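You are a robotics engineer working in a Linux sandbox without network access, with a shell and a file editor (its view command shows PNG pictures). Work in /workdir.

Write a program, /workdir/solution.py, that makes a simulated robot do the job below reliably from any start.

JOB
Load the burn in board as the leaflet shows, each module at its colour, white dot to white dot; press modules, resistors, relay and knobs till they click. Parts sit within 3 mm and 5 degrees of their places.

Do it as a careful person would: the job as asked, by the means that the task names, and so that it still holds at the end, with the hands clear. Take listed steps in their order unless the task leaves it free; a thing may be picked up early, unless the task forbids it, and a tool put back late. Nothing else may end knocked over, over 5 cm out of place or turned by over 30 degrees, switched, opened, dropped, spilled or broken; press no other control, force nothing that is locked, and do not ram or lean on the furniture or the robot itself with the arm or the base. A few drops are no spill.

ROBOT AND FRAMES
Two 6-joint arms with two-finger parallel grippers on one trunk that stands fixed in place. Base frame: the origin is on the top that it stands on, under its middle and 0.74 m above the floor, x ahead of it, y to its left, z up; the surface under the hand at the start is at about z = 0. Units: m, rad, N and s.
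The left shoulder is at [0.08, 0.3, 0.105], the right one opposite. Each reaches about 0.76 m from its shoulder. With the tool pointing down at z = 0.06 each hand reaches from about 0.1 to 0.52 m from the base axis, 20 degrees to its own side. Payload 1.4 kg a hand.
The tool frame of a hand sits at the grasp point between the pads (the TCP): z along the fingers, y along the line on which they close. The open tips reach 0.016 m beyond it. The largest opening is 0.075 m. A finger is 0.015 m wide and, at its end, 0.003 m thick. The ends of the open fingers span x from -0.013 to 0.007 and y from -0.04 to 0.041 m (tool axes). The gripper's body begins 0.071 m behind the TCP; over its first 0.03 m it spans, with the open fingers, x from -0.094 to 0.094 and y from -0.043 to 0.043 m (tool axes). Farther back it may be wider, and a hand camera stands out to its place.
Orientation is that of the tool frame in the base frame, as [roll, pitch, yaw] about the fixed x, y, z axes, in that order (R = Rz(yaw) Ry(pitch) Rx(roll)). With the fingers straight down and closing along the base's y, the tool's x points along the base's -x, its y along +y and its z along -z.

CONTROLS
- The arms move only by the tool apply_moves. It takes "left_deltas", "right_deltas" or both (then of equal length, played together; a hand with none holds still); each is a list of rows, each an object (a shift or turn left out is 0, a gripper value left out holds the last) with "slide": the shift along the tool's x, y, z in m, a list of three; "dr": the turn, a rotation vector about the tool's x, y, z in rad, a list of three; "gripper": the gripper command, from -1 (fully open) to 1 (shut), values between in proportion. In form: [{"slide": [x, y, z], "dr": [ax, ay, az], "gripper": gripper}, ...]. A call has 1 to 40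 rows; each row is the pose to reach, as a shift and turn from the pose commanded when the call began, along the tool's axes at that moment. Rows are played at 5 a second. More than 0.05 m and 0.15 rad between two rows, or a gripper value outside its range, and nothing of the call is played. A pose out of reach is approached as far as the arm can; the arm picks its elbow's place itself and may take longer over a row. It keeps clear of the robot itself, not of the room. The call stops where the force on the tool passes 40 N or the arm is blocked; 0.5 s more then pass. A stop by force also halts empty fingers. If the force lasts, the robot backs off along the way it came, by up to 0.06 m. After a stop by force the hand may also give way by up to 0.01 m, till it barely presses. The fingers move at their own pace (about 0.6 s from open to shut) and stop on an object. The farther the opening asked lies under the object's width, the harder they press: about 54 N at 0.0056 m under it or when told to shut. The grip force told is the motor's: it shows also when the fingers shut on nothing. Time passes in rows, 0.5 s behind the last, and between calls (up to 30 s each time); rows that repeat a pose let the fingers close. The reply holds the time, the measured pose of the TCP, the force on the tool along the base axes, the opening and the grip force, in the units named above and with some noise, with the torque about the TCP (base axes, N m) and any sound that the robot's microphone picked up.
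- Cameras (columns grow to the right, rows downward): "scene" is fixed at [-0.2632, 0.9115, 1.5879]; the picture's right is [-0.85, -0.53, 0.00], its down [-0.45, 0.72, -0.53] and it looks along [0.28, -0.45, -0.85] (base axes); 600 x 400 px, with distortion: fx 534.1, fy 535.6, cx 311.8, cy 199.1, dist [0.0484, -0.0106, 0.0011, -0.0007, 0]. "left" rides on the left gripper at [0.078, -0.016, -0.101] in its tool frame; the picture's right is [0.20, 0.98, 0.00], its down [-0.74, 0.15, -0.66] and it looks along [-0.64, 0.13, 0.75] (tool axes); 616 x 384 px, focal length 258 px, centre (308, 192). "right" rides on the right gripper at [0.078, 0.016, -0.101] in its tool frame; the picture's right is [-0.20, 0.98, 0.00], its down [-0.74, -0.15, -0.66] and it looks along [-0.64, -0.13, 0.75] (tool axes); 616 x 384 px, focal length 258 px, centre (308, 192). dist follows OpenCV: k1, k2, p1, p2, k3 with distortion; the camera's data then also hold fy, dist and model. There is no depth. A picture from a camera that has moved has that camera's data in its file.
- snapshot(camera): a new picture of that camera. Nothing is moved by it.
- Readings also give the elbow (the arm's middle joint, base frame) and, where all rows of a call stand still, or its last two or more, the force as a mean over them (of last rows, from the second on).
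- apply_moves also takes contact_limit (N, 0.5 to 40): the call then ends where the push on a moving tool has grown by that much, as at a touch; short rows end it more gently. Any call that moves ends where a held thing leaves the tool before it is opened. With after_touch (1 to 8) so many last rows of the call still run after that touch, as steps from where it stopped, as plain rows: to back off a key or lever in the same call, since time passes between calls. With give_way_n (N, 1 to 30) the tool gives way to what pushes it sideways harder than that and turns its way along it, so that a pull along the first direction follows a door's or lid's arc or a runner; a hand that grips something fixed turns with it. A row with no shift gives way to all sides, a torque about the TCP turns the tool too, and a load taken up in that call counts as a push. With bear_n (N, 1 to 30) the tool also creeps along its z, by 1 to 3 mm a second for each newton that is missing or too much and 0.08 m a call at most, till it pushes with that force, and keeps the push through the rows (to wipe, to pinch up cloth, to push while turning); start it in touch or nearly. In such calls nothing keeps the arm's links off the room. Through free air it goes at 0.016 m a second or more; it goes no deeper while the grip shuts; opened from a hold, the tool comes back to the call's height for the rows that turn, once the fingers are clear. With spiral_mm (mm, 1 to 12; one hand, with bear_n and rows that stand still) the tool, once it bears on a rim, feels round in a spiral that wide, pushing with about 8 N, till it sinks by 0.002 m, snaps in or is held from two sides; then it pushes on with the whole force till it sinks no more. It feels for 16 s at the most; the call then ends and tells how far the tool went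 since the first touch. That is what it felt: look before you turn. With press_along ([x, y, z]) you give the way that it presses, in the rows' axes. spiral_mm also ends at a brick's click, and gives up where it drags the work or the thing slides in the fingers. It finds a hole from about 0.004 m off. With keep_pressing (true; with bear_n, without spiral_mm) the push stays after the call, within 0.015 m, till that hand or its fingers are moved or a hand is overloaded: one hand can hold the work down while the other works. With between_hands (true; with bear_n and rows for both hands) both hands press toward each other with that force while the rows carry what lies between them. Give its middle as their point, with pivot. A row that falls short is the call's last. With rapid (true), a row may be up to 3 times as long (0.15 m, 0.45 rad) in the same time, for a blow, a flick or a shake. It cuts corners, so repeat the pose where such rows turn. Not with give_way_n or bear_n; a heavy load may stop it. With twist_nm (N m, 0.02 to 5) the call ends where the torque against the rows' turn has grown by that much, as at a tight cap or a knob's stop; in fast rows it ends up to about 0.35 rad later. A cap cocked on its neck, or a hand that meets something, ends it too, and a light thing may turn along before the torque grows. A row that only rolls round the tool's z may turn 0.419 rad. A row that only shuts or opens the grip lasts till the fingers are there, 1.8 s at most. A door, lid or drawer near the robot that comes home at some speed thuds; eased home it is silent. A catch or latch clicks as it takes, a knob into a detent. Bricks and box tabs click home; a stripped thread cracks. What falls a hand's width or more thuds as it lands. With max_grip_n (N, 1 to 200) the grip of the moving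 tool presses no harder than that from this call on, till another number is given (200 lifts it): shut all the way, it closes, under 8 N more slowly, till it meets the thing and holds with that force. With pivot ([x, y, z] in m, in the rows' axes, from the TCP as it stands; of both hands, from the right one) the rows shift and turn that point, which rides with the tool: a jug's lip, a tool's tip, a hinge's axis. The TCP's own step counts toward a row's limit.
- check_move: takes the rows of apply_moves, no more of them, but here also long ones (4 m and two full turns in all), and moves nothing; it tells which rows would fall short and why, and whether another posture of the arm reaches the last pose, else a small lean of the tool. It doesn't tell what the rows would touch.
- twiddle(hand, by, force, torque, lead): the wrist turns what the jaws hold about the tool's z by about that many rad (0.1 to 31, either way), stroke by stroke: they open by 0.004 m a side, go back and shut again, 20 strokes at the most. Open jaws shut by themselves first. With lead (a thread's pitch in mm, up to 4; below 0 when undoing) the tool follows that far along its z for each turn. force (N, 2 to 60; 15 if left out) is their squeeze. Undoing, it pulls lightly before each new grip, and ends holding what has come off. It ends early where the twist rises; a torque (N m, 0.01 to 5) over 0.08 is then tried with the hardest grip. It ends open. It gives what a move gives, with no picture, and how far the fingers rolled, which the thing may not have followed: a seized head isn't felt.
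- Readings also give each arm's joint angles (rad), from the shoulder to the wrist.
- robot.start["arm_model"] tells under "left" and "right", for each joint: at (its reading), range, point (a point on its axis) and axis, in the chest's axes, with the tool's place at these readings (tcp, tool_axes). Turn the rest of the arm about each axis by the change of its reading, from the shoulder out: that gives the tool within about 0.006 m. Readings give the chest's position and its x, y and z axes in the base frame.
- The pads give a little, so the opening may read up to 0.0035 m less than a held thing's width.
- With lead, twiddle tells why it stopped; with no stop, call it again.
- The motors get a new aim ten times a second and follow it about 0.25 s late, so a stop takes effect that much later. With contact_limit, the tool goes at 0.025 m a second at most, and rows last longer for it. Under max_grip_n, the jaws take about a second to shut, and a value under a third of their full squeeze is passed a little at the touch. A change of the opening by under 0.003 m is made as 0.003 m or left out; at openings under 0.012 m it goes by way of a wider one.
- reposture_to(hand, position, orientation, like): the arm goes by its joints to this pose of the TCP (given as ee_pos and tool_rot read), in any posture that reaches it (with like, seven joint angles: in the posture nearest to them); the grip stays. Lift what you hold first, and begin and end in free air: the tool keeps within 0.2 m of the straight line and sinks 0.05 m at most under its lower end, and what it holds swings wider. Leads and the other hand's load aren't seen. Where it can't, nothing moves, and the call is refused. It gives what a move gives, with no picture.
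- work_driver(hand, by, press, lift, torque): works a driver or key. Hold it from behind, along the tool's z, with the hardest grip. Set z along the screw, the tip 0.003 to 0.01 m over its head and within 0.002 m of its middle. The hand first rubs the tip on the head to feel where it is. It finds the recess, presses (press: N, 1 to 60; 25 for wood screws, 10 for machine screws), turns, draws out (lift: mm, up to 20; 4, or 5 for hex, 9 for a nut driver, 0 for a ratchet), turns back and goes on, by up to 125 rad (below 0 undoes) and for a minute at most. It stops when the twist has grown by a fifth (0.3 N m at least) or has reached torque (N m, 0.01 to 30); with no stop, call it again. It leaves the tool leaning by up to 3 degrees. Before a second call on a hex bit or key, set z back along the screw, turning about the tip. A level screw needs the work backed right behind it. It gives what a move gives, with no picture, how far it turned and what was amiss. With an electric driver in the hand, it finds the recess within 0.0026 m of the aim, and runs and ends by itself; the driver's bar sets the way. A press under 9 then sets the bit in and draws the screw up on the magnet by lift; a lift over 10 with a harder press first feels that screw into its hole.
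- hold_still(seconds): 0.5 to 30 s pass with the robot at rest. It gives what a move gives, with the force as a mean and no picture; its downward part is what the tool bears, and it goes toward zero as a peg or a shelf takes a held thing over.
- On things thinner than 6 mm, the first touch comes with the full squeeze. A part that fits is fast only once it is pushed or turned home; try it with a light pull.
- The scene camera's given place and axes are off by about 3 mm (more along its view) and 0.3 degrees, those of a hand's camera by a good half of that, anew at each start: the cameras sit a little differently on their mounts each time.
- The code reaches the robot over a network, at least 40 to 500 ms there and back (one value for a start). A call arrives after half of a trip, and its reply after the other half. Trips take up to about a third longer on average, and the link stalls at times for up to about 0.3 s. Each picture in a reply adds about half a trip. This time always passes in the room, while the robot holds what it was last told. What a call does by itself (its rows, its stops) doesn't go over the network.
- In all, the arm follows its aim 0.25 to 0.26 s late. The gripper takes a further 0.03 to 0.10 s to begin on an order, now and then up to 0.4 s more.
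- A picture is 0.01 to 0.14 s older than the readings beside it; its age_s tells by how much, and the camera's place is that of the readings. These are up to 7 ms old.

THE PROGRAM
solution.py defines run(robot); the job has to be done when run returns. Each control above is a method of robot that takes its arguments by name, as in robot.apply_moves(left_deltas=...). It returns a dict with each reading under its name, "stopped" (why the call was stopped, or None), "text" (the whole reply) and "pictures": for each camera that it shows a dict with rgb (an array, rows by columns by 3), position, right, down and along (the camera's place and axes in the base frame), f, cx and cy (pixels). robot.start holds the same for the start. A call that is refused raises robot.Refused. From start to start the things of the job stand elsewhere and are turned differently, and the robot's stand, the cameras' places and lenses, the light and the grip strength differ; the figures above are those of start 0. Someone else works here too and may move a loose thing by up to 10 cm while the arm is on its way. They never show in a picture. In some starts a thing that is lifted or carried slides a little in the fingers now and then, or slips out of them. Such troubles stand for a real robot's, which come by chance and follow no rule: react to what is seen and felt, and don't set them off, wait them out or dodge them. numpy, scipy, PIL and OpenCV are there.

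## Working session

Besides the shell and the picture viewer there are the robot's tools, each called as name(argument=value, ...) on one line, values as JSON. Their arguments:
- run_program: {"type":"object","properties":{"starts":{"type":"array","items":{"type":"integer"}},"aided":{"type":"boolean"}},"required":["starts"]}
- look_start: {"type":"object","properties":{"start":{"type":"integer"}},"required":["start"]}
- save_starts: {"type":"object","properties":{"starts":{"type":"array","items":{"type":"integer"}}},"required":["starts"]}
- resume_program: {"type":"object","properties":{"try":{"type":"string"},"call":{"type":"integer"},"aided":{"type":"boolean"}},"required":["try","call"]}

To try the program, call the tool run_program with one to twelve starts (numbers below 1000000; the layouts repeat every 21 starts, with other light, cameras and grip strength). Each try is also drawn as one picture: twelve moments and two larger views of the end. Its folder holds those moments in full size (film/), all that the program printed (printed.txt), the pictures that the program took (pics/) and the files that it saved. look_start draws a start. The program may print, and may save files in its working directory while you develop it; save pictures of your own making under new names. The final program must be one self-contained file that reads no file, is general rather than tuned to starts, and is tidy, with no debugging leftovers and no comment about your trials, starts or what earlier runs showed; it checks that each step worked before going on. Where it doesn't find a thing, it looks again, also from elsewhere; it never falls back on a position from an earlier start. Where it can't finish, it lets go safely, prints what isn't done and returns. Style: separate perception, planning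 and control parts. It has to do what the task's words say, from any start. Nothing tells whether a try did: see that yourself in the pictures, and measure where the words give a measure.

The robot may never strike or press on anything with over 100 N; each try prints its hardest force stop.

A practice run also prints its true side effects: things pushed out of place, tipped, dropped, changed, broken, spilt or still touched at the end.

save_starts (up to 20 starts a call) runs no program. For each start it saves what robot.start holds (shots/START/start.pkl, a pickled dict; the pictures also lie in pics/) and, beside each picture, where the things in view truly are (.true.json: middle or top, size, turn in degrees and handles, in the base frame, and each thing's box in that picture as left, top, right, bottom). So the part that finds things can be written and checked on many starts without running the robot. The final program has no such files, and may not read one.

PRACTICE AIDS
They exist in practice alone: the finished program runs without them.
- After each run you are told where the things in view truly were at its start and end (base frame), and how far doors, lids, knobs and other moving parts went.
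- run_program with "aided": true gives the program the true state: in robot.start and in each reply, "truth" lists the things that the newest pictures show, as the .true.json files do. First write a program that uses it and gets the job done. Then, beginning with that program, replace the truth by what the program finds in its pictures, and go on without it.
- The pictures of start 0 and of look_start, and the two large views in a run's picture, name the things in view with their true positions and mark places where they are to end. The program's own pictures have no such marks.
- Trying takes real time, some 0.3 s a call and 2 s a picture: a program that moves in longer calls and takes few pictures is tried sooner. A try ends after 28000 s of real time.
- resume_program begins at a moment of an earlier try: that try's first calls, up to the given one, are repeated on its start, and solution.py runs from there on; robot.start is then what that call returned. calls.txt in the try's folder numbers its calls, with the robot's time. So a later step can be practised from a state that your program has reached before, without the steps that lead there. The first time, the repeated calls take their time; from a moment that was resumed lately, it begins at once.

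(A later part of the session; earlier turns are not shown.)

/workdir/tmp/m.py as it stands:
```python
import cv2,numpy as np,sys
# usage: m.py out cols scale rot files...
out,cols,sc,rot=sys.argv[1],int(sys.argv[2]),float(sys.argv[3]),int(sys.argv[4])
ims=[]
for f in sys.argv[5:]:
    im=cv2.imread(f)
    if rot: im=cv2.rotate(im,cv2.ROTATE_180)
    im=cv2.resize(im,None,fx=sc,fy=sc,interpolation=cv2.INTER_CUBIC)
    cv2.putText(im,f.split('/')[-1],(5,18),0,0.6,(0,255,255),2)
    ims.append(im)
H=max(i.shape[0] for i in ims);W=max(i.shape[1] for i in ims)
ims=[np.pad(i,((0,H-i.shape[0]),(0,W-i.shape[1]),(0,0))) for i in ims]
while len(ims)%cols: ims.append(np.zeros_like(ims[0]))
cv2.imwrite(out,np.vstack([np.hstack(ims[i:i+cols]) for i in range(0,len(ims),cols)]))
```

```bash
cd /workdir; cat > src/explib.py <<'E'
import numpy as np, pickle, time
from scipy.spatial.transform import Rotation as Ro
def Rx(a): c,s=np.cos(a),np.sin(a); return np.array([[1,0,0],[0,c,-s],[0,s,c]])
def Ry(a): c,s=np.cos(a),np.sin(a); return np.array([[c,0,s],[0,1,0],[-s,0,c]])
def Rz(a): c,s=np.cos(a),np.sin(a); return np.array([[c,-s,0],[s,c,0],[0,0,1]])
def Rm(rpy): return Rz(rpy[2])@Ry(rpy[1])@Rx(rpy[0])
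DOWN=np.diag([-1,1,-1.])
D=np.pi/180
SIDE={'left':1,'right':-1}
L1=0.264;L2=np.hypot(.245,.06);A2=np.arctan2(.06,.245)
LO=np.array([-2.5,-1.53,0.035,-1.535,-1.535,-2.059]);HI=np.array([2.5,2.059,3.054,1.535,1.535,2.059])
def toa(h,q):
    s=SIDE[h]; return np.array([-s*q[0],q[1],q[3],q[4],s*(q[5]-np.pi/2),s*q[6]])
def frames(h,a):
    o=np.array([.06,.3*SIDE[h],.105]);R1=Rz(a[0]);p2=o+R1@[.02,0,0]
    R2=R1@Ry(a[1]);p3=p2+R2@[0,0,L1]
    R3=R2@Ry(a[2]-np.pi/2);p4=p3+R3@[.245,0,.06]
    R4=R3@Ry(a[3]-np.pi/2);p5=p4+R4@[0,0,-.074]
    R5=R4@Rx(a[4]);R6=R5@Rz(a[5])
    p=p5+R6@[-.044,0,-.1663]
    return R6@DOWN,p,np.array([o,p2,p3,p4,p5,p5]),np.array([[0,0,1],R1[:,1],R1[:,1],R1[:,1],R4[:,0],R5[:,2]])
def fk(h,a): return frames(h,a)[:2]
def jac(h,a):
    R,p,P,A=frames(h,a); return np.vstack([np.cross(A,p-P).T,A.T])
def ik(h,R,p,margin=0.0):
    R6=R@DOWN; w=p-R6@[-.044,0,-.1663]-[.06,.3*SIDE[h],.105]
    a1=np.arctan2(w[1],w[0]); M=Rz(-a1)@R6
    a5=np.arcsin(np.clip(-M[1,2],-1,1));ph=np.arctan2(M[0,2],M[2,2]);a6=np.arctan2(M[1,0],M[1,1])
    r=np.hypot(w[0],w[1])-.02+.074*np.sin(ph);z=w[2]+.074*np.cos(ph)
    c=(r*r+z*z-L1*L1-L2*L2)/(2*L1*L2)
    if abs(c)>1: return None
    e=np.arccos(c);a2=np.arctan2(r,z)-np.arctan2(L2*np.sin(e),L1+L2*c)
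    a3=e+A2;a4=ph-a2-a3+np.pi
    a=np.array([a1,a2,a3,a4,a5,a6])
    if (a<LO+margin).any() or (a>HI-margin).any(): return None
    return a
def down(yaw,pitch=0,roll=0):
    "pitch>0: fingers lean away from camera side"
    return Rz(yaw*D)@Ry(-pitch*D)@Rx(roll*D)@DOWN
def meas(h,r):
    R=Rm(r[h+'_tool_rot']);p=np.array(r[h+'_ee_pos'])
    return R,p
class Arm:
    def __init__(s,robot,h,log):
        s.r=robot;s.h=h;s.log=log
        s.R,s.p=down(0),np.array([.40,.295*SIDE[h],.12])
        s.last=robot.reposture_to(hand=h,position=list(s.p),orientation=list(Ro.from_matrix(s.R).as_euler('xyz')))
        s.a=ik(h,s.R,s.p); s.note('reposture')
    def note(s,kind):
        r=dict(s.last); s.log.append(dict(kind=kind,h=s.h,cmd=s.a.copy(),r=r))
    def play(s,As,grip=None,hold=0,**k):
        rows=[]
        for a in As:
            R,p=fk(s.h,a)
            rows.append({'slide':[float(x) for x in s.R.T@(p-s.p)],'dr':[float(x) for x in Ro.from_matrix(s.R.T@R).as_rotvec()]})
            if grip is not None: rows[-1]['gripper']=grip
        rows+=[rows[-1]]*hold
        s.last=s.r.apply_moves(**{s.h+'_deltas':rows},**k)
        s.a=np.array(As[-1]);s.R,s.p=fk(s.h,s.a);s.note('move')
        odd=[(k,v) for k,v in s.last.items() if 'reach' in k or 'sound' in k or (k=='stopped' and v)]
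        if odd: print(s.h,odd)
        return s.last
    def goa(s,a,v=0.04,hold=2,**k):
        R,p=fk(s.h,a)
        n=int(max(np.linalg.norm(p-s.p)/v,np.abs(a-s.a).sum()/0.14*(0.04/v)))+1
        As=[s.a+(a-s.a)*i/n for i in range(1,n+1)]
        while len(As)>30: s.play(As[:30],**k); As=As[30:]
        return s.play(As,hold=hold,**k)
    def go(s,p,R,v=0.04,hold=2,**k):
        p=np.array(p,float);a=ik(s.h,R,p,0.02)
        if a is None: print('no ik',s.h,p); return None
        w=Ro.from_matrix(s.R.T@R).as_rotvec()
        n=int(max(np.linalg.norm(p-s.p)/v,np.linalg.norm(w)/0.12))+1
        As=[ik(s.h,s.R@Ro.from_rotvec(w*i/n).as_matrix(),s.p+(p-s.p)*i/n,0.005) for i in range(1,n+1)]
        if any(x is None for x in As) or n>36: return s.goa(a,v,hold,**k)
        return s.play(As,hold=hold,**k)
    def snap(s,cam=None,tag=''):
        r=s.r.snapshot(camera=cam or s.h)
        s.log.append(dict(kind='snap',h=s.h,cam=cam or s.h,cmd=s.a.copy(),r=dict(s.last),pic=r['pictures'][cam or s.h],truth=r.get('truth'),tag=tag,keys=list(r.keys())))
        return r
E
cat > tmp/reach.py <<'E'
import sys; sys.path.insert(0,'src')
from explib import *
np.set_printoptions(precision=3,suppress=True,linewidth=200)
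d=pickle.load(open('shots/0/start.pkl','rb'))
for h in SIDE:
    a=toa(h,d[h+'_joint angles']);print(a,fk(h,a)[1]-d[h+'_ee_pos'],ik(h,*meas(h,d))-a)
# max height over board per yaw / pitch
for p in [(.3,.1),(.3,-.1),(.43,.1),(.43,0),(.43,-.1),(.5,0)]:
    print(p)
    for pitch in (-40,-20,0,20):
        o=[]
        for yaw in (-150,-120,-90,-60,-30,0,30,60,90):
            zs=[z for z in np.arange(0.01,.4,.005) if ik('left',down(yaw,pitch),np.array([*p,z]),.02) is not None]
            o.append(f'{yaw}:{zs[0]:.2f}-{zs[-1]:.2f}' if zs else f'{yaw}:---------')
        print('  ',pitch,' '.join(o))
E
python3 tmp/reach.py
```

```text
[-0.01   0.431  1.332  1.379 -0.014  0.014] [0. 0. 0.] [-0.001  0.     0.001  0.     0.    -0.001]
[0.01  0.445 1.285 1.422 0.012 0.002] [ 0.    -0.    -0.001] [ 0.    -0.001 -0.001  0.002  0.001  0.   ]
(0.3, 0.1)
   -40 -150:0.01-0.21 -120:0.01-0.10 -90:--------- -60:--------- -30:--------- 0:--------- 30:0.01-0.07 60:0.01-0.17 90:0.01-0.29
   -20 -150:0.01-0.20 -120:0.01-0.14 -90:0.01-0.09 -60:0.01-0.06 -30:0.01-0.05 0:0.01-0.08 30:0.01-0.12 60:0.01-0.18 90:0.01-0.23
   0 -150:0.01-0.17 -120:0.01-0.16 -90:0.01-0.16 -60:0.01-0.16 -30:0.01-0.15 0:0.01-0.16 30:0.01-0.16 60:0.01-0.17 90:---------
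   20 -150:0.01-0.12 -120:0.01-0.17 -90:0.01-0.22 -60:0.01-0.24 -30:0.01-0.25 0:0.01-0.23 30:0.01-0.19 60:0.01-0.14 90:---------
(0.3, -0.1)
   -40 -150:0.01-0.05 -120:--------- -90:--------- -60:--------- -30:--------- 0:--------- 30:0.01-0.03 60:0.01-0.23 90:---------
   -20 -150:0.01-0.07 -120:--------- -90:--------- -60:--------- -30:--------- 0:--------- 30:0.01-0.07 60:0.01-0.17 90:---------
   0 -150:0.01-0.08 -120:0.01-0.05 -90:0.01-0.02 -60:0.01-0.01 -30:0.01-0.02 0:0.01-0.05 30:0.01-0.08 60:0.01-0.10 90:---------
   20 -150:0.01-0.07 -120:0.01-0.13 -90:0.01-0.16 -60:0.01-0.17 -30:0.01-0.16 0:0.01-0.13 30:0.01-0.07 60:--------- 90:---------
(0.43, 0.1)
   -40 -150:0.01-0.26 -120:0.01-0.10 -90:--------- -60:--------- -30:--------- 0:--------- 30:--------- 60:0.01-0.08 90:0.01-0.25
   -20 -150:0.01-0.20 -120:0.01-0.12 -90:0.01-0.02 -60:--------- -30:--------- 0:--------- 30:0.01-0.01 60:0.01-0.11 90:0.01-0.19
   0 -150:0.01-0.13 -120:0.01-0.12 -90:0.01-0.10 -60:0.01-0.09 -30:0.01-0.08 0:0.01-0.09 30:0.01-0.10 60:0.01-0.12 90:0.01-0.13
   20 -150:--------- -120:0.01-0.11 -90:0.01-0.16 -60:0.01-0.20 -30:0.01-0.21 0:0.01-0.20 30:0.01-0.17 60:0.01-0.12 90:---------
(0.43, 0)
   -40 -150:0.01-0.18 -120:--------- -90:--------- -60:--------- -30:--------- 0:--------- 30:--------- 60:0.01-0.10 90:---------
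   -20 -150:0.01-0.14 -120:0.01-0.01 -90:--------- -60:--------- -30:--------- 0:--------- 30:--------- 60:0.01-0.09 90:---------
   0 -150:0.01-0.08 -120:0.01-0.06 -90:0.01-0.02 -60:--------- -30:--------- 0:0.01-0.01 30:0.01-0.04 60:0.01-0.07 90:---------
   20 -150:0.01-0.01 -120:0.01-0.08 -90:0.01-0.13 -60:0.01-0.16 -30:0.01-0.16 0:0.01-0.14 30:0.01-0.10 60:0.01-0.04 90:---------
(0.43, -0.1)
   -40 -150:--------- -120:--------- -90:--------- -60:--------- -30:--------- 0:--------- 30:--------- 60:0.01-0.06 90:---------
   -20 -150:--------- -120:--------- -90:--------- -60:--------- -30:--------- 0:--------- 30:--------- 60:0.01-0.01 90:---------
   0 -150:--------- -120:--------- -90:--------- -60:--------- -30:--------- 0:--------- 30:--------- 60:--------- 90:---------
   20 -150:--------- -120:--------- -90:--------- -60:0.01-0.04 -30:0.01-0.03 0:--------- 30:--------- 60:--------- 90:---------
(0.5, 0)
   -40 -150:0.01-0.16 -120:--------- -90:--------- -60:--------- -30:--------- 0:--------- 30:--------- 60:--------- 90:0.01-0.21
   -20 -150:0.01-0.09 -120:--------- -90:--------- -60:--------- -30:--------- 0:--------- 30:--------- 60:--------- 90:0.01-0.12
   0 -150:--------- -120:--------- -90:--------- -60:--------- -30:--------- 0:--------- 30:--------- 60:--------- 90:---------
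   20 -150:--------- -120:--------- -90:0.01-0.02 -60:0.01-0.06 -30:0.01-0.07 0:0.01-0.05 30:--------- 60:--------- 90:---------
```

```bash
cd /workdir; cat > src/exp1.py <<'E'
def run(robot):
    log=[]
    rng=np.random.default_rng(1)
    arms={h:Arm(robot,h,log) for h in SIDE}
    print(arms['left'].last['text'])
    for h in SIDE:
        A=arms[h];s=SIDE[h]
        home=A.a.copy()
        n=0
        while n<16:
            yaw=rng.uniform(-140,70)*s;pitch=rng.uniform(-35,15);roll=rng.uniform(-20,20)
            R=down(yaw,pitch,roll)
            tgt=np.array([rng.uniform(.33,.41),rng.uniform(-.03,.08)*s,0.01])
            cam=np.array([.078,-.016*s,-.101]);ray=R@np.array([-.37,.07*s,.93])
            dist=rng.uniform(.19,.27)
            p=tgt-ray*dist-R@cam
            if p[2]<0.085 or p[0]>0.44 or ik(h,R,p,.05) is None: continue
            a=ik(h,R,p)
            if min(fk(h,A.a+(a-A.a)*t)[1][2] for t in np.linspace(0,1,20))<0.083: continue
            if frames(h,a)[2][3,0]>0.52: continue
            A.goa(a,hold=3);A.snap(tag='board');n+=1
        if h=='left':
            for p,y,pt,ro in [([.42,.2,.2],0,30,0),([.47,.2,.25],0,50,0),([.5,.2,.33],0,50,0),([.5,.1,.33],0,50,0),([.5,.0,.33],0,50,0),([.5,.0,.25],0,50,0),([.42,.2,.2],0,30,0)]:
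                A.go(p,down(y,pt,ro));A.snap(tag='leaflet')
        A.goa(home)
    # friction tests
    A=arms['left']
    A.go([.36,.15,.11],down(0,10),hold=3)
    for ax in range(3):
        for d in [1,2,3,4,6,8,10,12,11,10,9,8,6,4,2,0]:
            p=np.array([.36,.15,.11]);p[ax]+=d*1e-3
            A.go(p,down(0,10),hold=2)
    for i in range(3):
        A.last=robot.hold_still(seconds=1.0);A.note('hold')
    pickle.dump(log,open('log.pkl','wb'))
E
cat src/explib.py src/exp1.py > solution.py
```

```text
(no output)
```

run_program(starts=[0,9], aided=true)

```text
start 0: the program ran to its end; ended at 238 s after 133 calls; force stops 0; side effects: none; picture: runs/004_start0/film.png
truly, at the start (base frame, m): heat sink middle [0.271, -0.348, 0.011], turned -157.0 degrees; heat sink middle [0.442, -0.337, 0.011], turned -89.0 degrees; red hybrid module middle [0.348, 0.325, 0.015], turned -90.0 degrees; blue hybrid module middle [0.184, 0.153, 0.009], turned 128.0 degrees; blue hybrid module middle [0.411, 0.325, 0.015], turned 90.0 degrees; red hybrid module middle [0.411, 0.267, 0.015], turned -90.0 degrees; blue hybrid module middle [0.49, 0.243, 0.015], turned 8.0 degrees; red hybrid module middle [0.474, 0.325, 0.015], turned 90.0 degrees; blue hybrid module middle [0.208, 0.387, 0.009], turned -56.0 degrees; red hybrid module middle [0.3, 0.299, 0.015], turned 176.0 degrees; load resistor middle [0.561, 0.415, 0.006], turned -4.0 degrees; load resistor middle [0.361, 0.424, 0.009], turned 107.0 degrees; load resistor middle [0.212, 0.458, 0.006], turned 32.0 degrees; load resistor middle [0.382, 0.228, 0.01], turned -159.0 degrees; push knob middle [0.324, -0.217, 0.009], turned 124.0 degrees; push knob middle [0.338, -0.122, 0.009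], turned 104.0 degrees
truly, at the end (base frame, m): heat sink middle [0.271, -0.348, 0.011], turned -157.0 degrees; heat sink middle [0.442, -0.337, 0.011], turned -89.0 degrees; red hybrid module middle [0.348, 0.325, 0.015], turned -90.0 degrees; blue hybrid module middle [0.411, 0.325, 0.015], turned 90.0 degrees; red hybrid module middle [0.411, 0.267, 0.015], turned -90.0 degrees; blue hybrid module middle [0.49, 0.243, 0.015], turned 8.0 degrees; red hybrid module middle [0.474, 0.325, 0.015], turned 90.0 degrees; blue hybrid module middle [0.208, 0.387, 0.009], turned -56.0 degrees; red hybrid module middle [0.3, 0.299, 0.015], turned 176.0 degrees; load resistor middle [0.561, 0.415, 0.006], turned -4.0 degrees; load resistor middle [0.361, 0.424, 0.009], turned 107.0 degrees; load resistor middle [0.212, 0.458, 0.006], turned 32.0 degrees; load resistor middle [0.382, 0.228, 0.01], turned -159.0 degrees; push knob middle [0.324, -0.217, 0.009], turned 124.0 degrees; push knob middle [0.338, -0.122, 0.009], turned 104.0 degrees; push knob middle [0.414, -0.134, 0.009], turned -15.0 degrees
time_s: 0.8
left_ee_pos: [0.3987, 0.2933, 0.1175]
left_tool_rot: [-3.13, 0.0, -3.14]
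left_ft_force: [-3.7, 0.1, -1.6]
left_torque: [-0.04, -0.05, -0.01]
left_opening: 0.0749
left_grip_force: 0.1
left_joint angles: [0.012, 0.433, 0.0, 1.328, 1.382, 1.559, 0.014]
left_elbow: [0.191, 0.2979, 0.3448]
right_ee_pos: [0.3984, -0.2943, 0.1245]
right_tool_rot: [3.129, -0.009, -3.129]
right_ft_force: [-0.6, -0.1, -0.2]
right_torque: [-0.01, -0.01, 0.03]
right_opening: 0.0749
right_grip_force: 0.1
right_joint angles: [0.01, 0.445, 0.0, 1.285, 1.422, 1.559, -0.002]
right_elbow: [0.1941, -0.2981, 0.3429]
chest position: [0.0002, -0.0002, 0.1051]
chest axes: [[1.0, 0.0, 0.0], [0.0, 1.0, 0.0], [0.0, 0.0, 1.0]]
no ik left [0.5  0.1  0.33]
no ik left [0.5  0.   0.33]

start 9: the program ran to its end; ended at 228 s after 133 calls; force stops 0; side effects: none; picture: runs/004_start9/film.png
truly, at the start (base frame, m): heat sink middle [0.38, -0.219, 0.011], turned 0.0 degrees; heat sink middle [0.263, -0.439, 0.011], turned -130.0 degrees; red hybrid module middle [0.312, 0.337, 0.009], turned -102.0 degrees; blue hybrid module middle [0.285, 0.167, 0.015], turned -90.0 degrees; blue hybrid module middle [0.386, 0.256, 0.015], turned 168.0 degrees; red hybrid module middle [0.426, 0.195, 0.015], turned -46.0 degrees; blue hybrid module middle [0.488, 0.144, 0.015], turned -94.0 degrees; red hybrid module middle [0.551, 0.322, 0.009], turned 7.0 degrees; blue hybrid module middle [0.325, 0.226, 0.015], turned -165.0 degrees; red hybrid module middle [0.348, 0.167, 0.015], turned -90.0 degrees; load resistor middle [0.479, 0.101, 0.006], turned 24.0 degrees; load resistor middle [0.1, 0.05, 0.006], turned 44.0 degrees; load resistor middle [0.203, 0.154, 0.006], turned -5.0 degrees; load resistor middle [0.345, 0.387, 0.006], turned 74.0 degrees; push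 knob middle [0.216, 0.075, 0.009], turned 33.0 degrees; push knob middle [0.623, -0.332, 0.009], turned -48.0 degrees
truly, at the end (base frame, m): heat sink middle [0.38, -0.219, 0.011], turned 0.0 degrees; heat sink middle [0.263, -0.439, 0.011], turned -130.0 degrees; blue hybrid module middle [0.285, 0.167, 0.015], turned -90.0 degrees; blue hybrid module middle [0.488, 0.144, 0.015], turned -94.0 degrees; red hybrid module middle [0.551, 0.322, 0.009], turned 7.0 degrees; blue hybrid module middle [0.325, 0.226, 0.015], turned -165.0 degrees; red hybrid module middle [0.348, 0.167, 0.015], turned -90.0 degrees; load resistor middle [0.479, 0.101, 0.006], turned 24.0 degrees; load resistor middle [0.1, 0.05, 0.006], turned 44.0 degrees; load resistor middle [0.203, 0.154, 0.006], turned -5.0 degrees; load resistor middle [0.345, 0.387, 0.006], turned 74.0 degrees; push knob middle [0.216, 0.075, 0.009], turned 33.0 degrees; push knob middle [0.623, -0.332, 0.009], turned -48.0 degrees; push knob middle [0.45, -0.31, 0.009], turned 123.0 degrees; push knob middle [0.5, -0.449, 0.009], turned -136.0 degrees; relay middle [0.178, -0.068, 0.011], turned 80.0 degrees
time_s: 0.8
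left_ee_pos: [0.3971, 0.2934, 0.1217]
left_tool_rot: [-3.131, -0.005, 3.141]
left_ft_force: [-0.4, 0.3, -0.3]
left_torque: [-0.06, 0.04, -0.03]
left_opening: 0.075
left_grip_force: 0.1
left_joint angles: [0.012, 0.431, 0.0, 1.312, 1.401, 1.56, 0.012]
left_elbow: [0.191, 0.2982, 0.345]
right_ee_pos: [0.3968, -0.2949, 0.1266]
right_tool_rot: [3.133, -0.007, 3.138]
right_ft_force: [0.1, 0.9, -0.2]
right_torque: [0.01, -0.02, -0.01]
right_opening: 0.075
right_grip_force: 0.1
right_joint angles: [0.009, 0.435, 0.0, 1.288, 1.426, 1.562, 0.012]
right_elbow: [0.191, -0.2989, 0.344]
chest position: [-0.0001, -0.0, 0.1051]
chest axes: [[1.0, 0.0, 0.0], [0.0, 1.0, 0.0], [0.0, 0.0, 1.0]]
no ik left [0.5  0.1  0.33]
no ik left [0.5  0.   0.33]
```

```bash
ls /workdir/runs
```

```text
002_start1
003_start0
004_start0
004_start9
```

```bash
cd /workdir; ls -la --time-style=full-iso runs/004_start0/ runs/004_start9/ | grep -E "log|solution|printed"; cat > tmp/ex.py <<'E'
import pickle,sys,cv2,os
log=pickle.load(open(sys.argv[1]+'/log.pkl','rb'))
os.makedirs(sys.argv[1]+'/x',exist_ok=True)
i=0
for e in log:
    if e['kind']=='snap':
        cv2.imwrite(f"{sys.argv[1]}/x/{i:03d}_{e['tag']}_{e['cam']}.png",e['pic']['rgb'][...,::-1]);i+=1
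print(i)
E
python3 tmp/ex.py runs/004_start0; python3 tmp/ex.py runs/004_start9; python3 tmp/m.py tmp/a.png 3 1 1 runs/004_start0/x/00[0-5]* runs/004_start0/x/02[3-8]*;  python3 tmp/m.py tmp/b.png 2 1.5 1 runs/004_start0/x/01[789]* runs/004_start0/x/021*
```

```text
-rw-r--r-- 1 agent agent 28215265 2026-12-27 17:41:26.045248774 +0000 log.pkl
-rw-r--r-- 1 agent agent      761 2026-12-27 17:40:34.013246579 +0000 printed.txt
-rw-r--r-- 1 agent agent     5561 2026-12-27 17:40:01.457245206 +0000 solution.py
-rw-r--r-- 1 agent agent 28214701 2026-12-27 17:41:25.513248751 +0000 log.pkl
-rw-r--r-- 1 agent agent      753 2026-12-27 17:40:34.573246603 +0000 printed.txt
-rw-r--r-- 1 agent agent     5561 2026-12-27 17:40:01.914078451 +0000 solution.py
39
39
```

View /workdir/tmp/a.png

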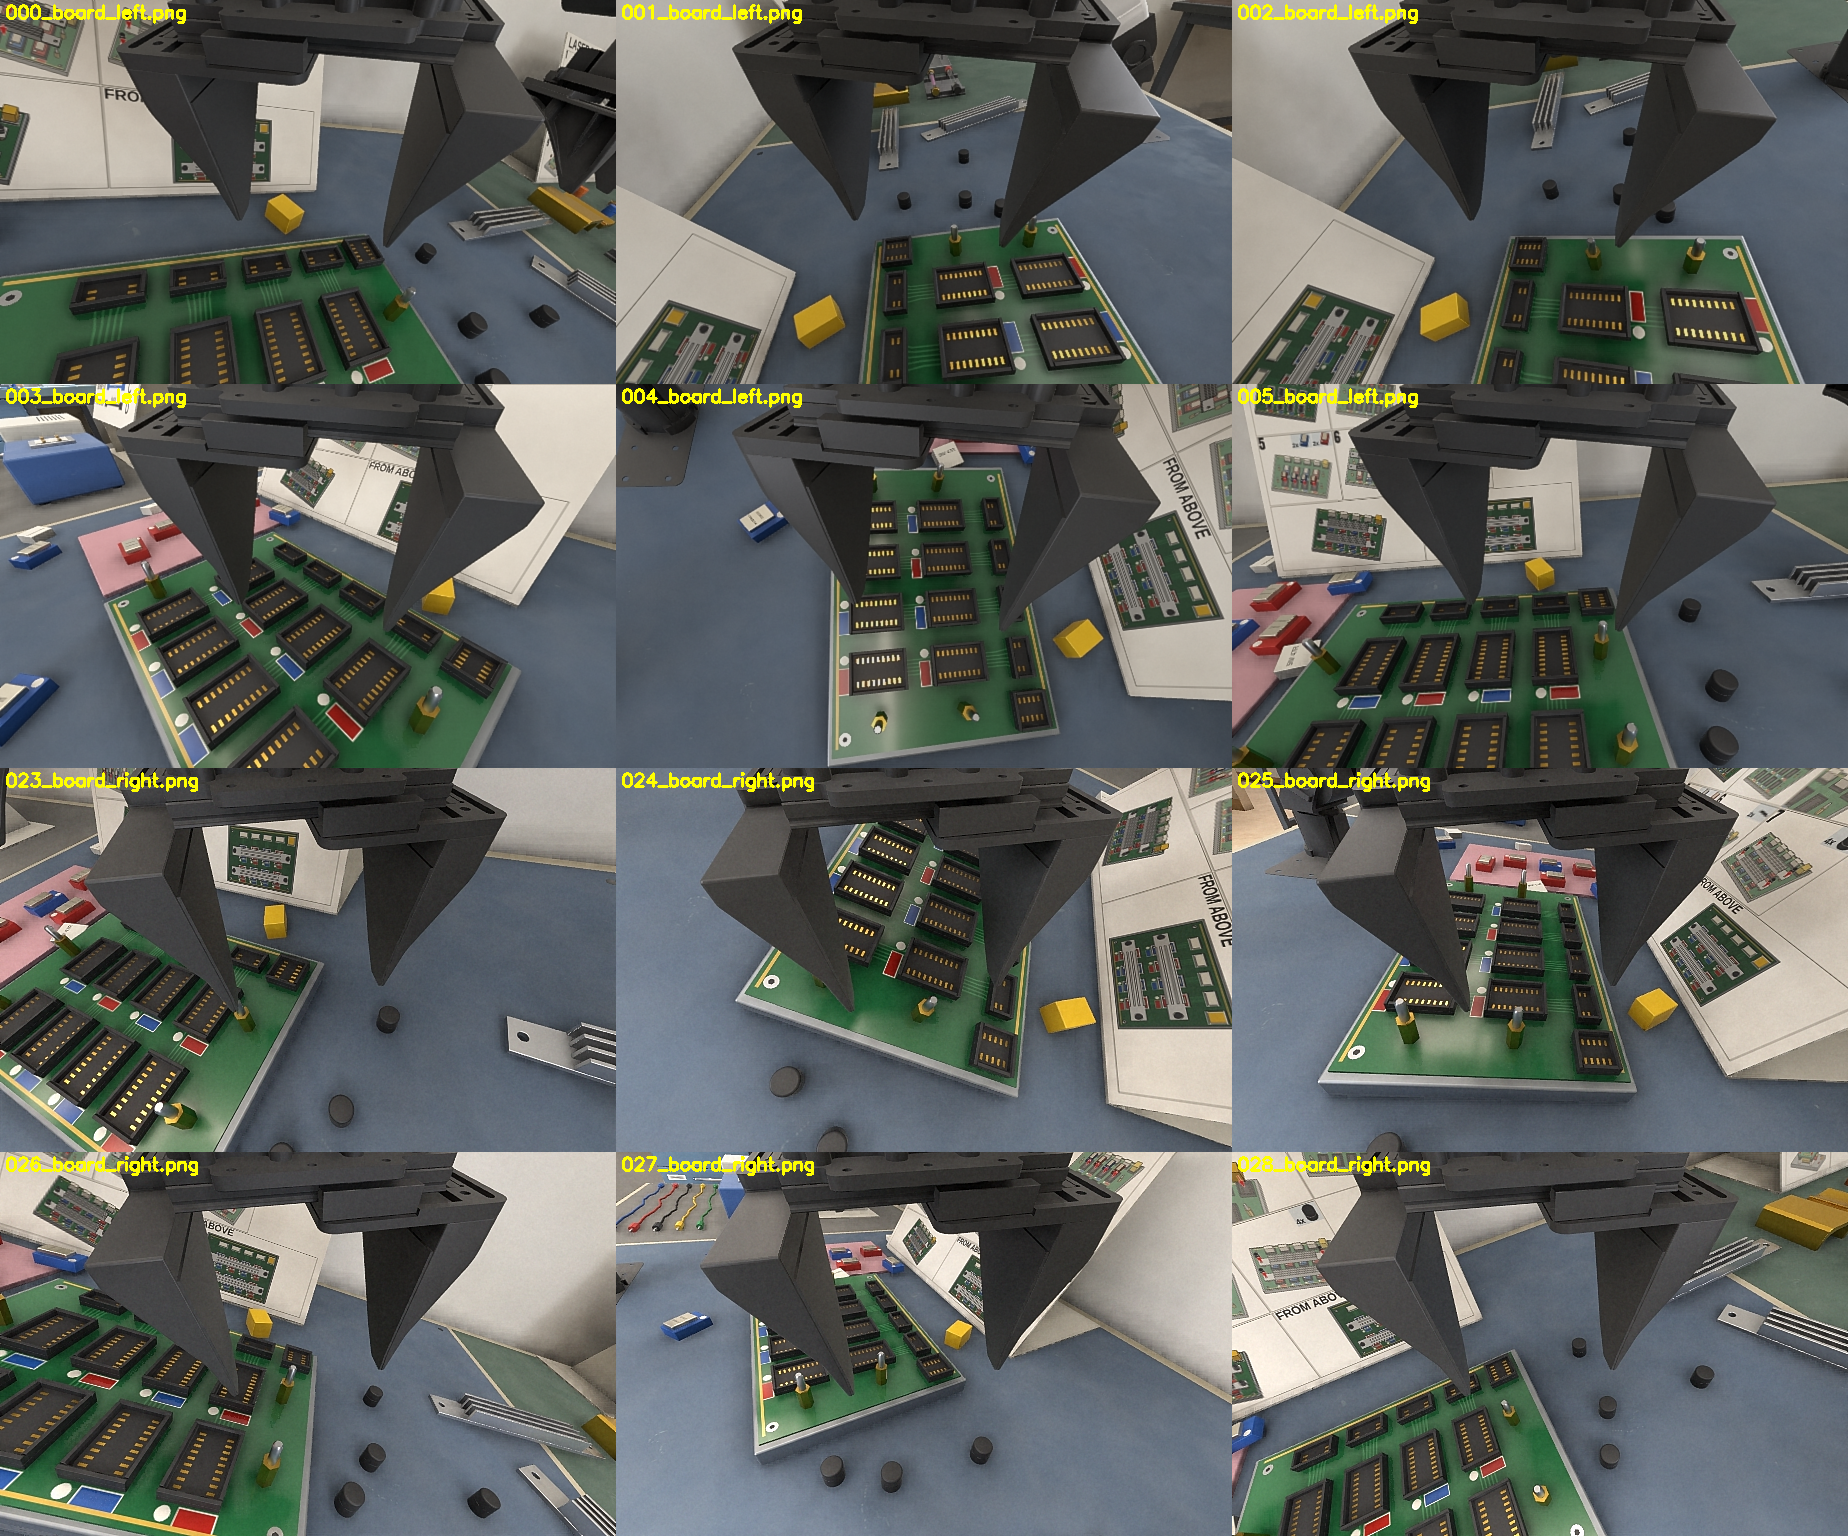

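View /workdir/tmp/b.png

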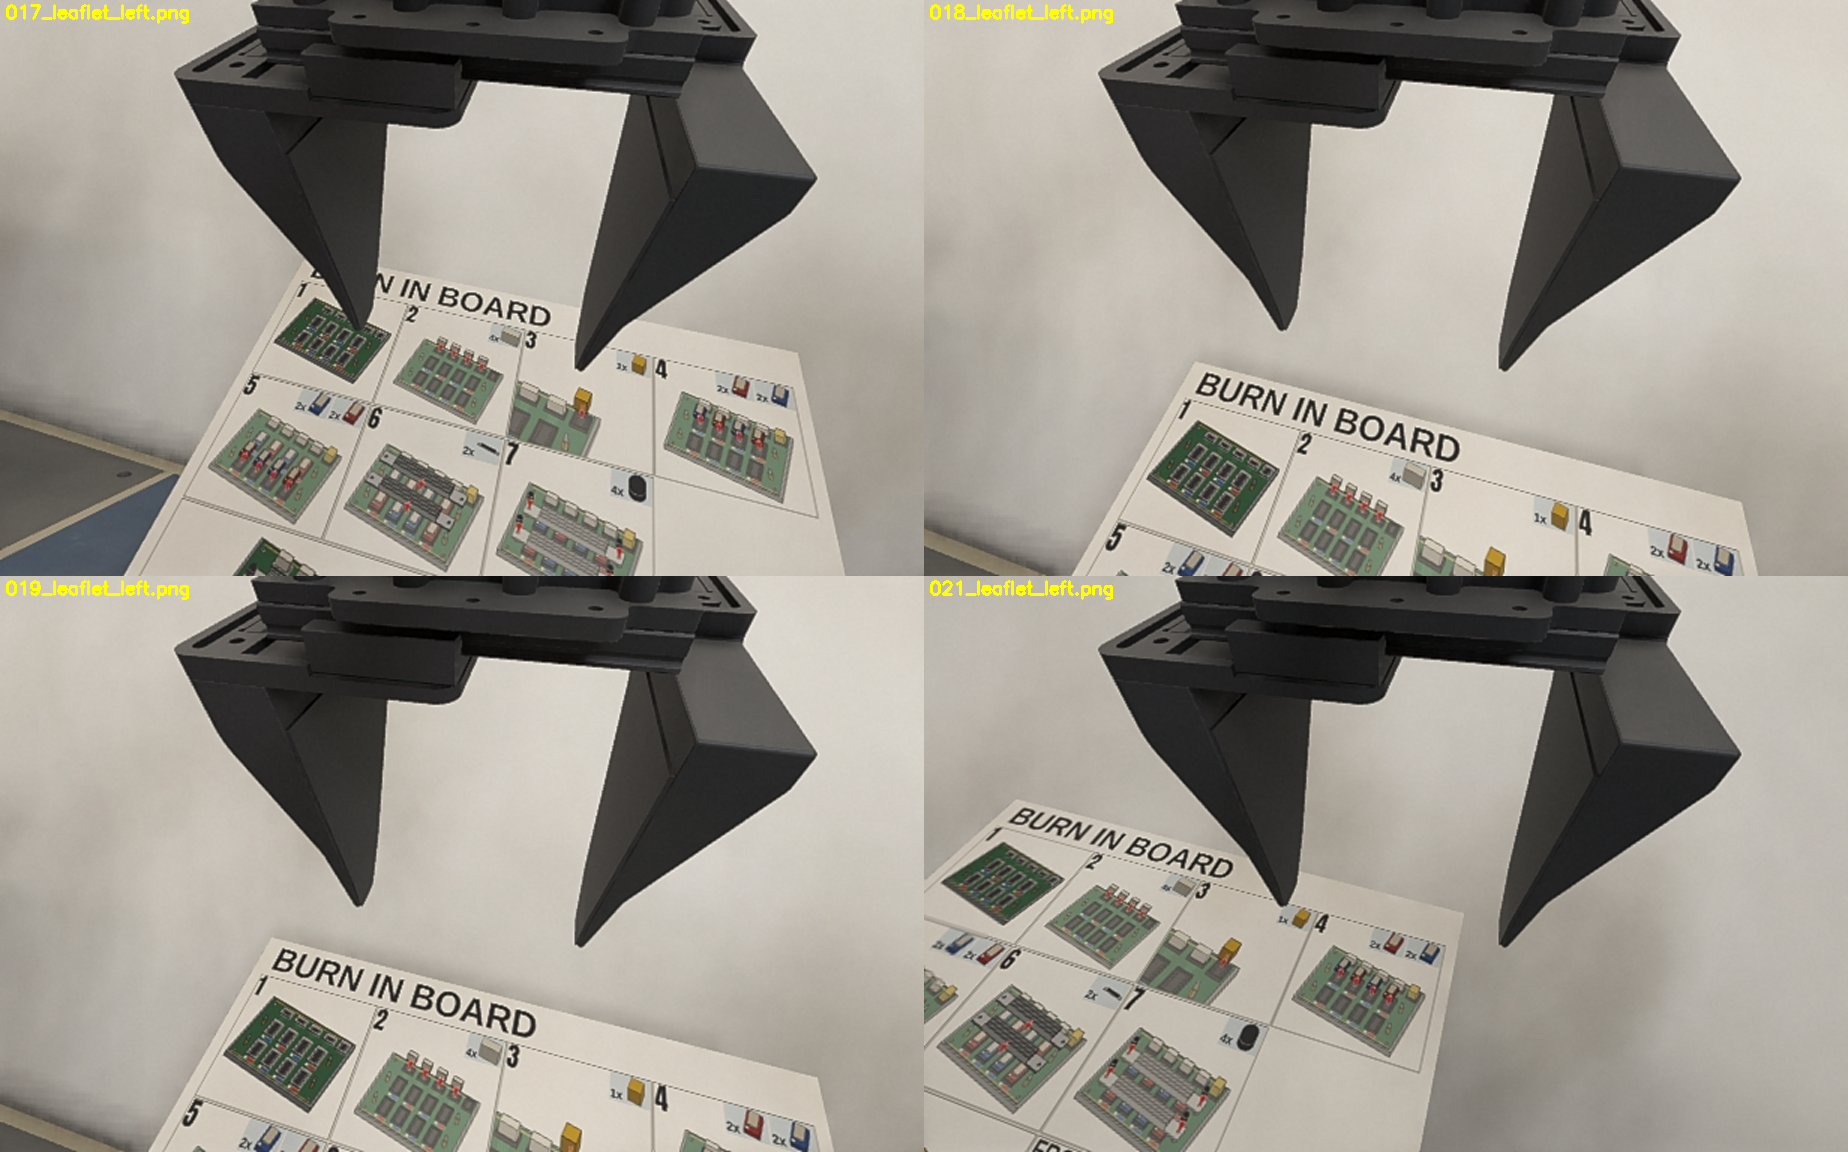

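```bash
cd /workdir; cat > tmp/fr.py <<'E'
import sys; sys.path.insert(0,'src')
from explib import *
np.set_printoptions(precision=1,suppress=True,linewidth=200)
names={}
for run in ('004_start0','004_start9'):
  log=pickle.load(open(f'runs/{run}/log.pkl','rb'))
  for e in log:
    if e['kind']=='snap':
        for t in e['truth'] or []: names.setdefault(t['name'],t)
  print(run)
  prev={}
  mv=[e for e in log if e['kind']!='snap']
  for i,e in enumerate(mv):
    h=e['h'];a=ik(h,*meas(h,e['r']),-.1)
    if h in prev and (run=='004_start0' and (i<14 or i>len(mv)-53 and i<len(mv)-18 or i>len(mv)-4)):
        print(h[0],'dcmd',(e['cmd']-prev[h])*1e3,'err',(a-e['cmd'])*1e3,'perr',(meas(h,e['r'])[1]-fk(h,e['cmd'])[1])*1e3)
    prev[h]=e['cmd']
for n,t in names.items(): print(t)
print(log[3]['keys'] if log[3]['kind']=='snap' else log[4]['keys'])
E
python3 tmp/fr.py
```

```text
004_start0
l dcmd [-544.9  139.2 -167.4 -188.  -250.5  -22.7] err [  7.  -19.4  18.9  14.8  14.8   9. ] perr [-3.7  8.1  2.3]
l dcmd [ -221.9   -29.5   -89.7   174.7   212.8 -1102. ] err [  4.9   4.5   9.   -7.7 -13.1  12.7] perr [-0.5 -0.1 -4.6]
l dcmd [-122.8  231.3 -260.    80.5  228.5  343.6] err [  5.7 -26.3  33.1 -23.3 -17.2  -8.8] perr [-0.4  0.6  2.1]
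l dcmd [ 189.3 -221.6  402.1   -5.6   -5.6 2083.7] err [ -6.9  24.3 -13.4  -6.3  -4.8  -9.3] perr [ 0.8 -5.1 -6. ]
l dcmd [ 215.7 -442.5  602.2 -461.9 -549.8  467.7] err [ -7.   22.7 -16.8  18.8  19.1 -11.4] perr [-0.1  0.1 -5.6]
l dcmd [ -333.3   569.9  -843.6   486.8   562.5 -1238.8] err [  4.2 -23.   19.8 -14.6 -11.3  12. ] perr [-0.7 -0.2  3.9]
l dcmd [ 310.3   46.5   83.6 -137.9 -538.2   91.5] err [ -5.6 -21.8 -11.   12.3  18.5  -6.5] perr [-0.4  0.9 10. ]
l dcmd [ -77.7   21.1 -133.4   67.4  197.8 -626.3] err [  7.4 -15.3   7.6  -8.8  -9.4  10.7] perr [1.4 0.4 4.6]
l dcmd [  68.6 -274.8  352.7 -163.4 -107.2 1652.3] err [ -4.2  28.7 -22.   21.3  16.3 -14.6] perr [ 0.1  0.6 -7.7]
l dcmd [ -196.   -296.9   439.3  -272.1   145.9 -2604.3] err [  6.9  20.3 -10.6  12.9 -15.6  10.7] perr [-0.8  0.2 -4.7]
l dcmd [ 114.4  369.9 -494.2  477.4  148.4 2269.2] err [ -7.8 -18.9  19.7 -12.6  -9.6 -13.7] perr [-4.4 -2.3  2.5]
l dcmd [  -8.2 -422.4  682.4 -590.4 -109.5  263.9] err [  0.3  18.8 -11.5  14.   14.9  -5.4] perr [ 1.2  2.3 -4.6]
l dcmd [-432.1 -192.2  282.9 -248.5   74.8  426.2] err [  0.8  18.5 -13.5  19.9 -11.8  -9.6] perr [-2.  -0.5 -2.3]
l dcmd [ 1.2  3.5 -4.4  0.8 -0.2 -1.2] err [  0.1  15.9  -9.9  18.2 -11.   -6.9] perr [-2.5 -0.5 -2.4]
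l dcmd [ 1.2  3.5 -4.4  0.8 -0.2 -1.2] err [ -0.1  11.2  -2.9  15.  -10.4  -5.8] perr [-3.4 -0.1 -2.7]
l dcmd [ 1.2  3.5 -4.4  0.8 -0.2 -1.2] err [ -1.    7.9   1.3  14.2 -10.2  -4.9] perr [-4.3  0.  -2.7]
l dcmd [ 1.2  3.5 -4.4  0.8 -0.2 -1.2] err [ -2.1   4.8   4.9  13.8 -10.1  -3.9] perr [-5.2 -0.  -2.6]
l dcmd [ 2.4  7.  -8.9  1.7 -0.4 -2.4] err [-4.  -1.7 12.8 12.6 -9.7 -2. ] perr [-7.   0.1 -2.5]
l dcmd [ 2.4  7.  -9.   1.8 -0.4 -2.4] err [-6.3 -7.9 16.2 12.  -9.8  2.1] perr [-8.  -0.5 -1.4]
l dcmd [ 2.4  7.1 -9.1  1.9 -0.4 -2.3] err [ -6.2 -12.   11.4  12.9  -8.    3.4] perr [-7.  -0.7  1.1]
l dcmd [ 2.3  7.1 -9.2  1.9 -0.4 -2.3] err [ -7.1 -12.6  14.2   8.7  -7.6   6.1] perr [-6.8 -1.2  0.6]
l dcmd [-1.2 -3.5  4.6 -1.   0.2  1.2] err [-5.8 -8.7  8.8 10.1 -7.8  4.9] perr [-5.7 -1.2  0.7]
l dcmd [-1.2 -3.5  4.6 -1.   0.2  1.2] err [-4.6 -5.2  3.8 11.5 -8.   3.7] perr [-4.7 -1.2  0.8]
l dcmd [-1.2 -3.5  4.6 -0.9  0.2  1.2] err [-3.4 -1.6 -0.3 12.  -8.2  2.5] perr [-3.7 -1.2  0.7]
l dcmd [-1.2 -3.5  4.5 -0.9  0.2  1.2] err [-2.1  2.3 -5.3 13.  -8.4  1.2] perr [-2.6 -1.2  0.7]
l dcmd [-2.4 -7.   9.  -1.8  0.4  2.4] err [  0.    8.6 -13.4  14.7  -8.7  -0.9] perr [-0.8 -1.2  0.7]
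l dcmd [-2.4 -7.   8.9 -1.7  0.4  2.4] err [  0.6  13.5 -11.7  13.1  -9.4  -3.1] perr [-0.8 -1.  -1.3]
l dcmd [-2.4 -7.   8.8 -1.7  0.4  2.4] err [  1.8  20.7 -18.7  16.4  -9.2  -6. ] perr [ 0.3 -0.9 -1.8]
l dcmd [-2.5 -7.   8.8 -1.6  0.4  2.4] err [  3.8  27.4 -19.8  16.4 -11.4  -9.6] perr [ 0.7 -0.6 -3.6]
l dcmd [ 2.6 -1.7  2.2 -0.6 -0.4 -2.6] err [  0.6  27.7 -17.4  14.9  -8.8  -4.4] perr [ 0.2 -1.3 -4.3]
l dcmd [ 2.6 -1.7  2.2 -0.6 -0.4 -2.6] err [ -1.3  24.9 -15.8  13.6  -9.5  -2.7] perr [-0.2 -2.  -3.8]
l dcmd [ 2.6 -1.7  2.1 -0.6 -0.4 -2.6] err [ -2.1  25.9 -17.1  14.   -9.    0.1] perr [-0.1 -2.4 -3.8]
l dcmd [ 2.6 -1.7  2.1 -0.6 -0.4 -2.6] err [ -3.1  25.6 -19.   16.5  -8.6   3. ] perr [-0.3 -2.7 -3.2]
l dcmd [ 5.2 -3.3  4.2 -1.2 -0.8 -5.2] err [ -6.9  23.8 -15.1  14.7  -7.9   6.8] perr [-1.3 -3.7 -3.6]
l dcmd [ 5.3 -3.3  4.1 -1.2 -0.8 -5.2] err [ -8.4  23.1 -17.3  16.2  -6.3  11.4] perr [-1.2 -4.2 -2.8]
l dcmd [ 5.3 -3.3  4.1 -1.2 -0.8 -5.2] err [ -7.1  23.5 -16.5  15.   -6.4  10.1] perr [-0.9 -3.8 -3.1]
l dcmd [ 5.3 -3.2  4.  -1.2 -0.8 -5.3] err [ -6.7  22.3 -17.9  15.6  -5.5   9.5] perr [-0.6 -3.6 -2.4]
l dcmd [-2.7  1.6 -2.   0.6  0.4  2.6] err [ -4.4  20.4 -15.5  14.1  -5.5   7.2] perr [-0.5 -2.7 -2.4]
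l dcmd [-2.7  1.6 -2.   0.6  0.4  2.6] err [ -1.9  18.4 -12.6  13.   -5.9   4.7] perr [-0.6 -1.7 -2.5]
l dcmd [-2.7  1.6 -2.   0.6  0.4  2.6] err [  0.1  16.7 -10.6  12.5  -6.2   2.7] perr [-0.7 -0.9 -2.5]
l dcmd [-2.6  1.6 -2.   0.6  0.4  2.6] err [ 0.  15.9 -9.9 12.5 -6.7 -0.4] perr [-0.9 -0.8 -2.4]
l dcmd [-5.3  3.3 -4.1  1.2  0.8  5.2] err [ 3.8 12.7 -5.9 11.4 -7.3 -4. ] perr [-1.1  0.7 -2.4]
l dcmd [-5.2  3.3 -4.2  1.2  0.8  5.2] err [ 4.7  9.1 -1.8 10.6 -7.8 -6.9] perr [-1.8  1.4 -2.3]
l dcmd [-5.2  3.4 -4.3  1.2  0.8  5.2] err [ 3.6  5.7  1.2 10.5 -8.9 -5.9] perr [-2.7  1.2 -2. ]
l dcmd [-5.2  3.4 -4.3  1.3  0.8  5.1] err [ 5.   2.6  5.6  9.2 -9.2 -7.3] perr [-3.2  2.  -2.1]
l dcmd [ 0.  -0.1 -3.8  3.9  0.   0. ] err [ 5.   2.7  9.   5.6 -9.2 -7.3] perr [-3.2  2.  -3. ]
l dcmd [0. 0. 0. 0. 0. 0.] err [  3.2   2.4 -12.3  14.8  -9.7  -6.3] perr [-0.7 -0.   2.4]
l dcmd [0. 0. 0. 0. 0. 0.] err [  3.2   2.4 -11.9  14.4  -9.7  -6.3] perr [-0.7 -0.   2.3]
l dcmd [0. 0. 0. 0. 0. 0.] err [  3.1   2.1 -11.1  13.9  -9.7  -6.2] perr [-0.8 -0.   2.2]
004_start9
{'name': 'heat sink', 'centre': [0.271, -0.348, 0.011], 'size': [0.236, 0.03, 0.021], 'yaw': -157.0, 'tilt': 0, 'foot_top_z': [0.0, 0.021]}
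{'name': 'red hybrid module', 'centre': [0.348, 0.325, 0.015], 'size': [0.026, 0.04, 0.017], 'yaw': -90.0, 'tilt': 0, 'foot_top_z': [0.006, 0.023]}
{'name': 'blue hybrid module', 'centre': [0.184, 0.153, 0.009], 'size': [0.026, 0.04, 0.017], 'yaw': 128.0, 'tilt': 0, 'foot_top_z': [0.0, 0.017]}
{'name': 'load resistor', 'centre': [0.561, 0.415, 0.006], 'size': [0.028, 0.012, 0.028], 'yaw': -4.0, 'tilt': 90, 'foot_top_z': [0.0, 0.012]}
{'name': 'push knob', 'centre': [0.324, -0.217, 0.009], 'size': [0.016, 0.016, 0.018], 'yaw': 124.0, 'tilt': 0, 'foot_top_z': [0.0, 0.018]}
['stopped', 'text', 'taken', 'truth', 'pictures']
```

```bash
cd /workdir; cat > tmp/kp.py <<'E'
import sys; sys.path.insert(0,'src')
from explib import *
np.set_printoptions(precision=3,suppress=True,linewidth=200)
for run in ('004_start0','004_start9'):
  log=pickle.load(open(f'runs/{run}/log.pkl','rb'))
  for h in SIDE:
    E=[];T=[];S=[];prev=None
    for e in log:
        if e['kind']=='snap' or e['h']!=h: continue
        r=e['r'];a=ik(h,*meas(h,r),-.1)
        if h+'_mean force' in r and prev is not None and np.abs(e['cmd']-prev).max()>.1:
            w=np.r_[r[h+'_mean force'],r[h+'_torque']]
            E.append(a-e['cmd']);T.append(jac(h,a).T@w);S.append(e['cmd']-prev)
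        prev=e['cmd']
    E=np.array(E);T=np.array(T);S=np.array(S)
    k=(E*T).sum(0)/(E*E).sum(0)
    print(run,h,'kp',k,'res',(T-E*k).std(0))
    for j in range(6):
        m=S[:,j]>.06;n=S[:,j]<-.06
        print('   j',j+1,'up %.1f+-%.1f  down %.1f+-%.1f'%(E[m,j].mean()*1e3,E[m,j].std()*1e3,E[n,j].mean()*1e3,E[n,j].std()*1e3))
E
python3 tmp/kp.py; python3 tmp/m.py tmp/a.png 4 0.75 1 runs/004_start9/x/00[0-9]* runs/004_start9/x/01[0-5]*
```

```text
004_start0 left kp [ 13.206 -21.347  81.774 -33.739   1.936  -1.631] res [0.247 0.441 0.518 0.957 0.081 0.126]
   j 1 up -6.1+-1.4  down 5.3+-2.1
   j 2 up -20.2+-4.7  down 21.2+-4.6
   j 3 up -13.7+-3.8  down 16.4+-7.9
   j 4 up -14.3+-4.6  down 15.1+-10.1
   j 5 up -13.8+-3.8  down 15.9+-2.3
   j 6 up -10.4+-3.0  down 12.0+-1.8
004_start0 right kp [ 29.322 -22.562  78.35  -53.286   1.934   4.476] res [0.403 0.148 0.409 0.744 0.094 0.157]
   j 1 up -7.2+-3.2  down 7.0+-1.9
   j 2 up -19.5+-3.3  down 25.4+-4.0
   j 3 up -18.1+-4.8  down 19.0+-6.0
   j 4 up -9.7+-4.1  down 13.3+-5.1
   j 5 up -12.4+-3.5  down 12.4+-2.9
   j 6 up -9.6+-1.8  down 7.8+-2.7
004_start9 left kp [ 13.771 -18.853  44.173 -36.114   0.986  -3.384] res [0.259 0.441 1.071 0.963 0.081 0.122]
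   j 1 up -6.5+-1.3  down 5.4+-2.7
   j 2 up -13.2+-9.7  down 21.6+-3.9
   j 3 up -11.2+-9.8  down 7.8+-21.0
   j 4 up -9.8+-4.6  down 11.0+-8.8
   j 5 up -13.4+-2.8  down 14.7+-2.1
   j 6 up -9.5+-1.9  down 9.9+-2.3
004_start9 right kp [ 31.146 -21.086  90.795 -45.529   2.584   4.563] res [0.377 0.284 0.435 0.885 0.084 0.153]
   j 1 up -4.6+-2.2  down 4.7+-1.1
   j 2 up -18.1+-3.4  down 22.2+-2.2
   j 3 up -14.4+-3.0  down 15.6+-2.5
   j 4 up -8.5+-3.5  down 12.6+-2.2
   j 5 up -10.3+-2.7  down 9.6+-3.0
   j 6 up -8.9+-2.4  down 9.4+-2.1
```

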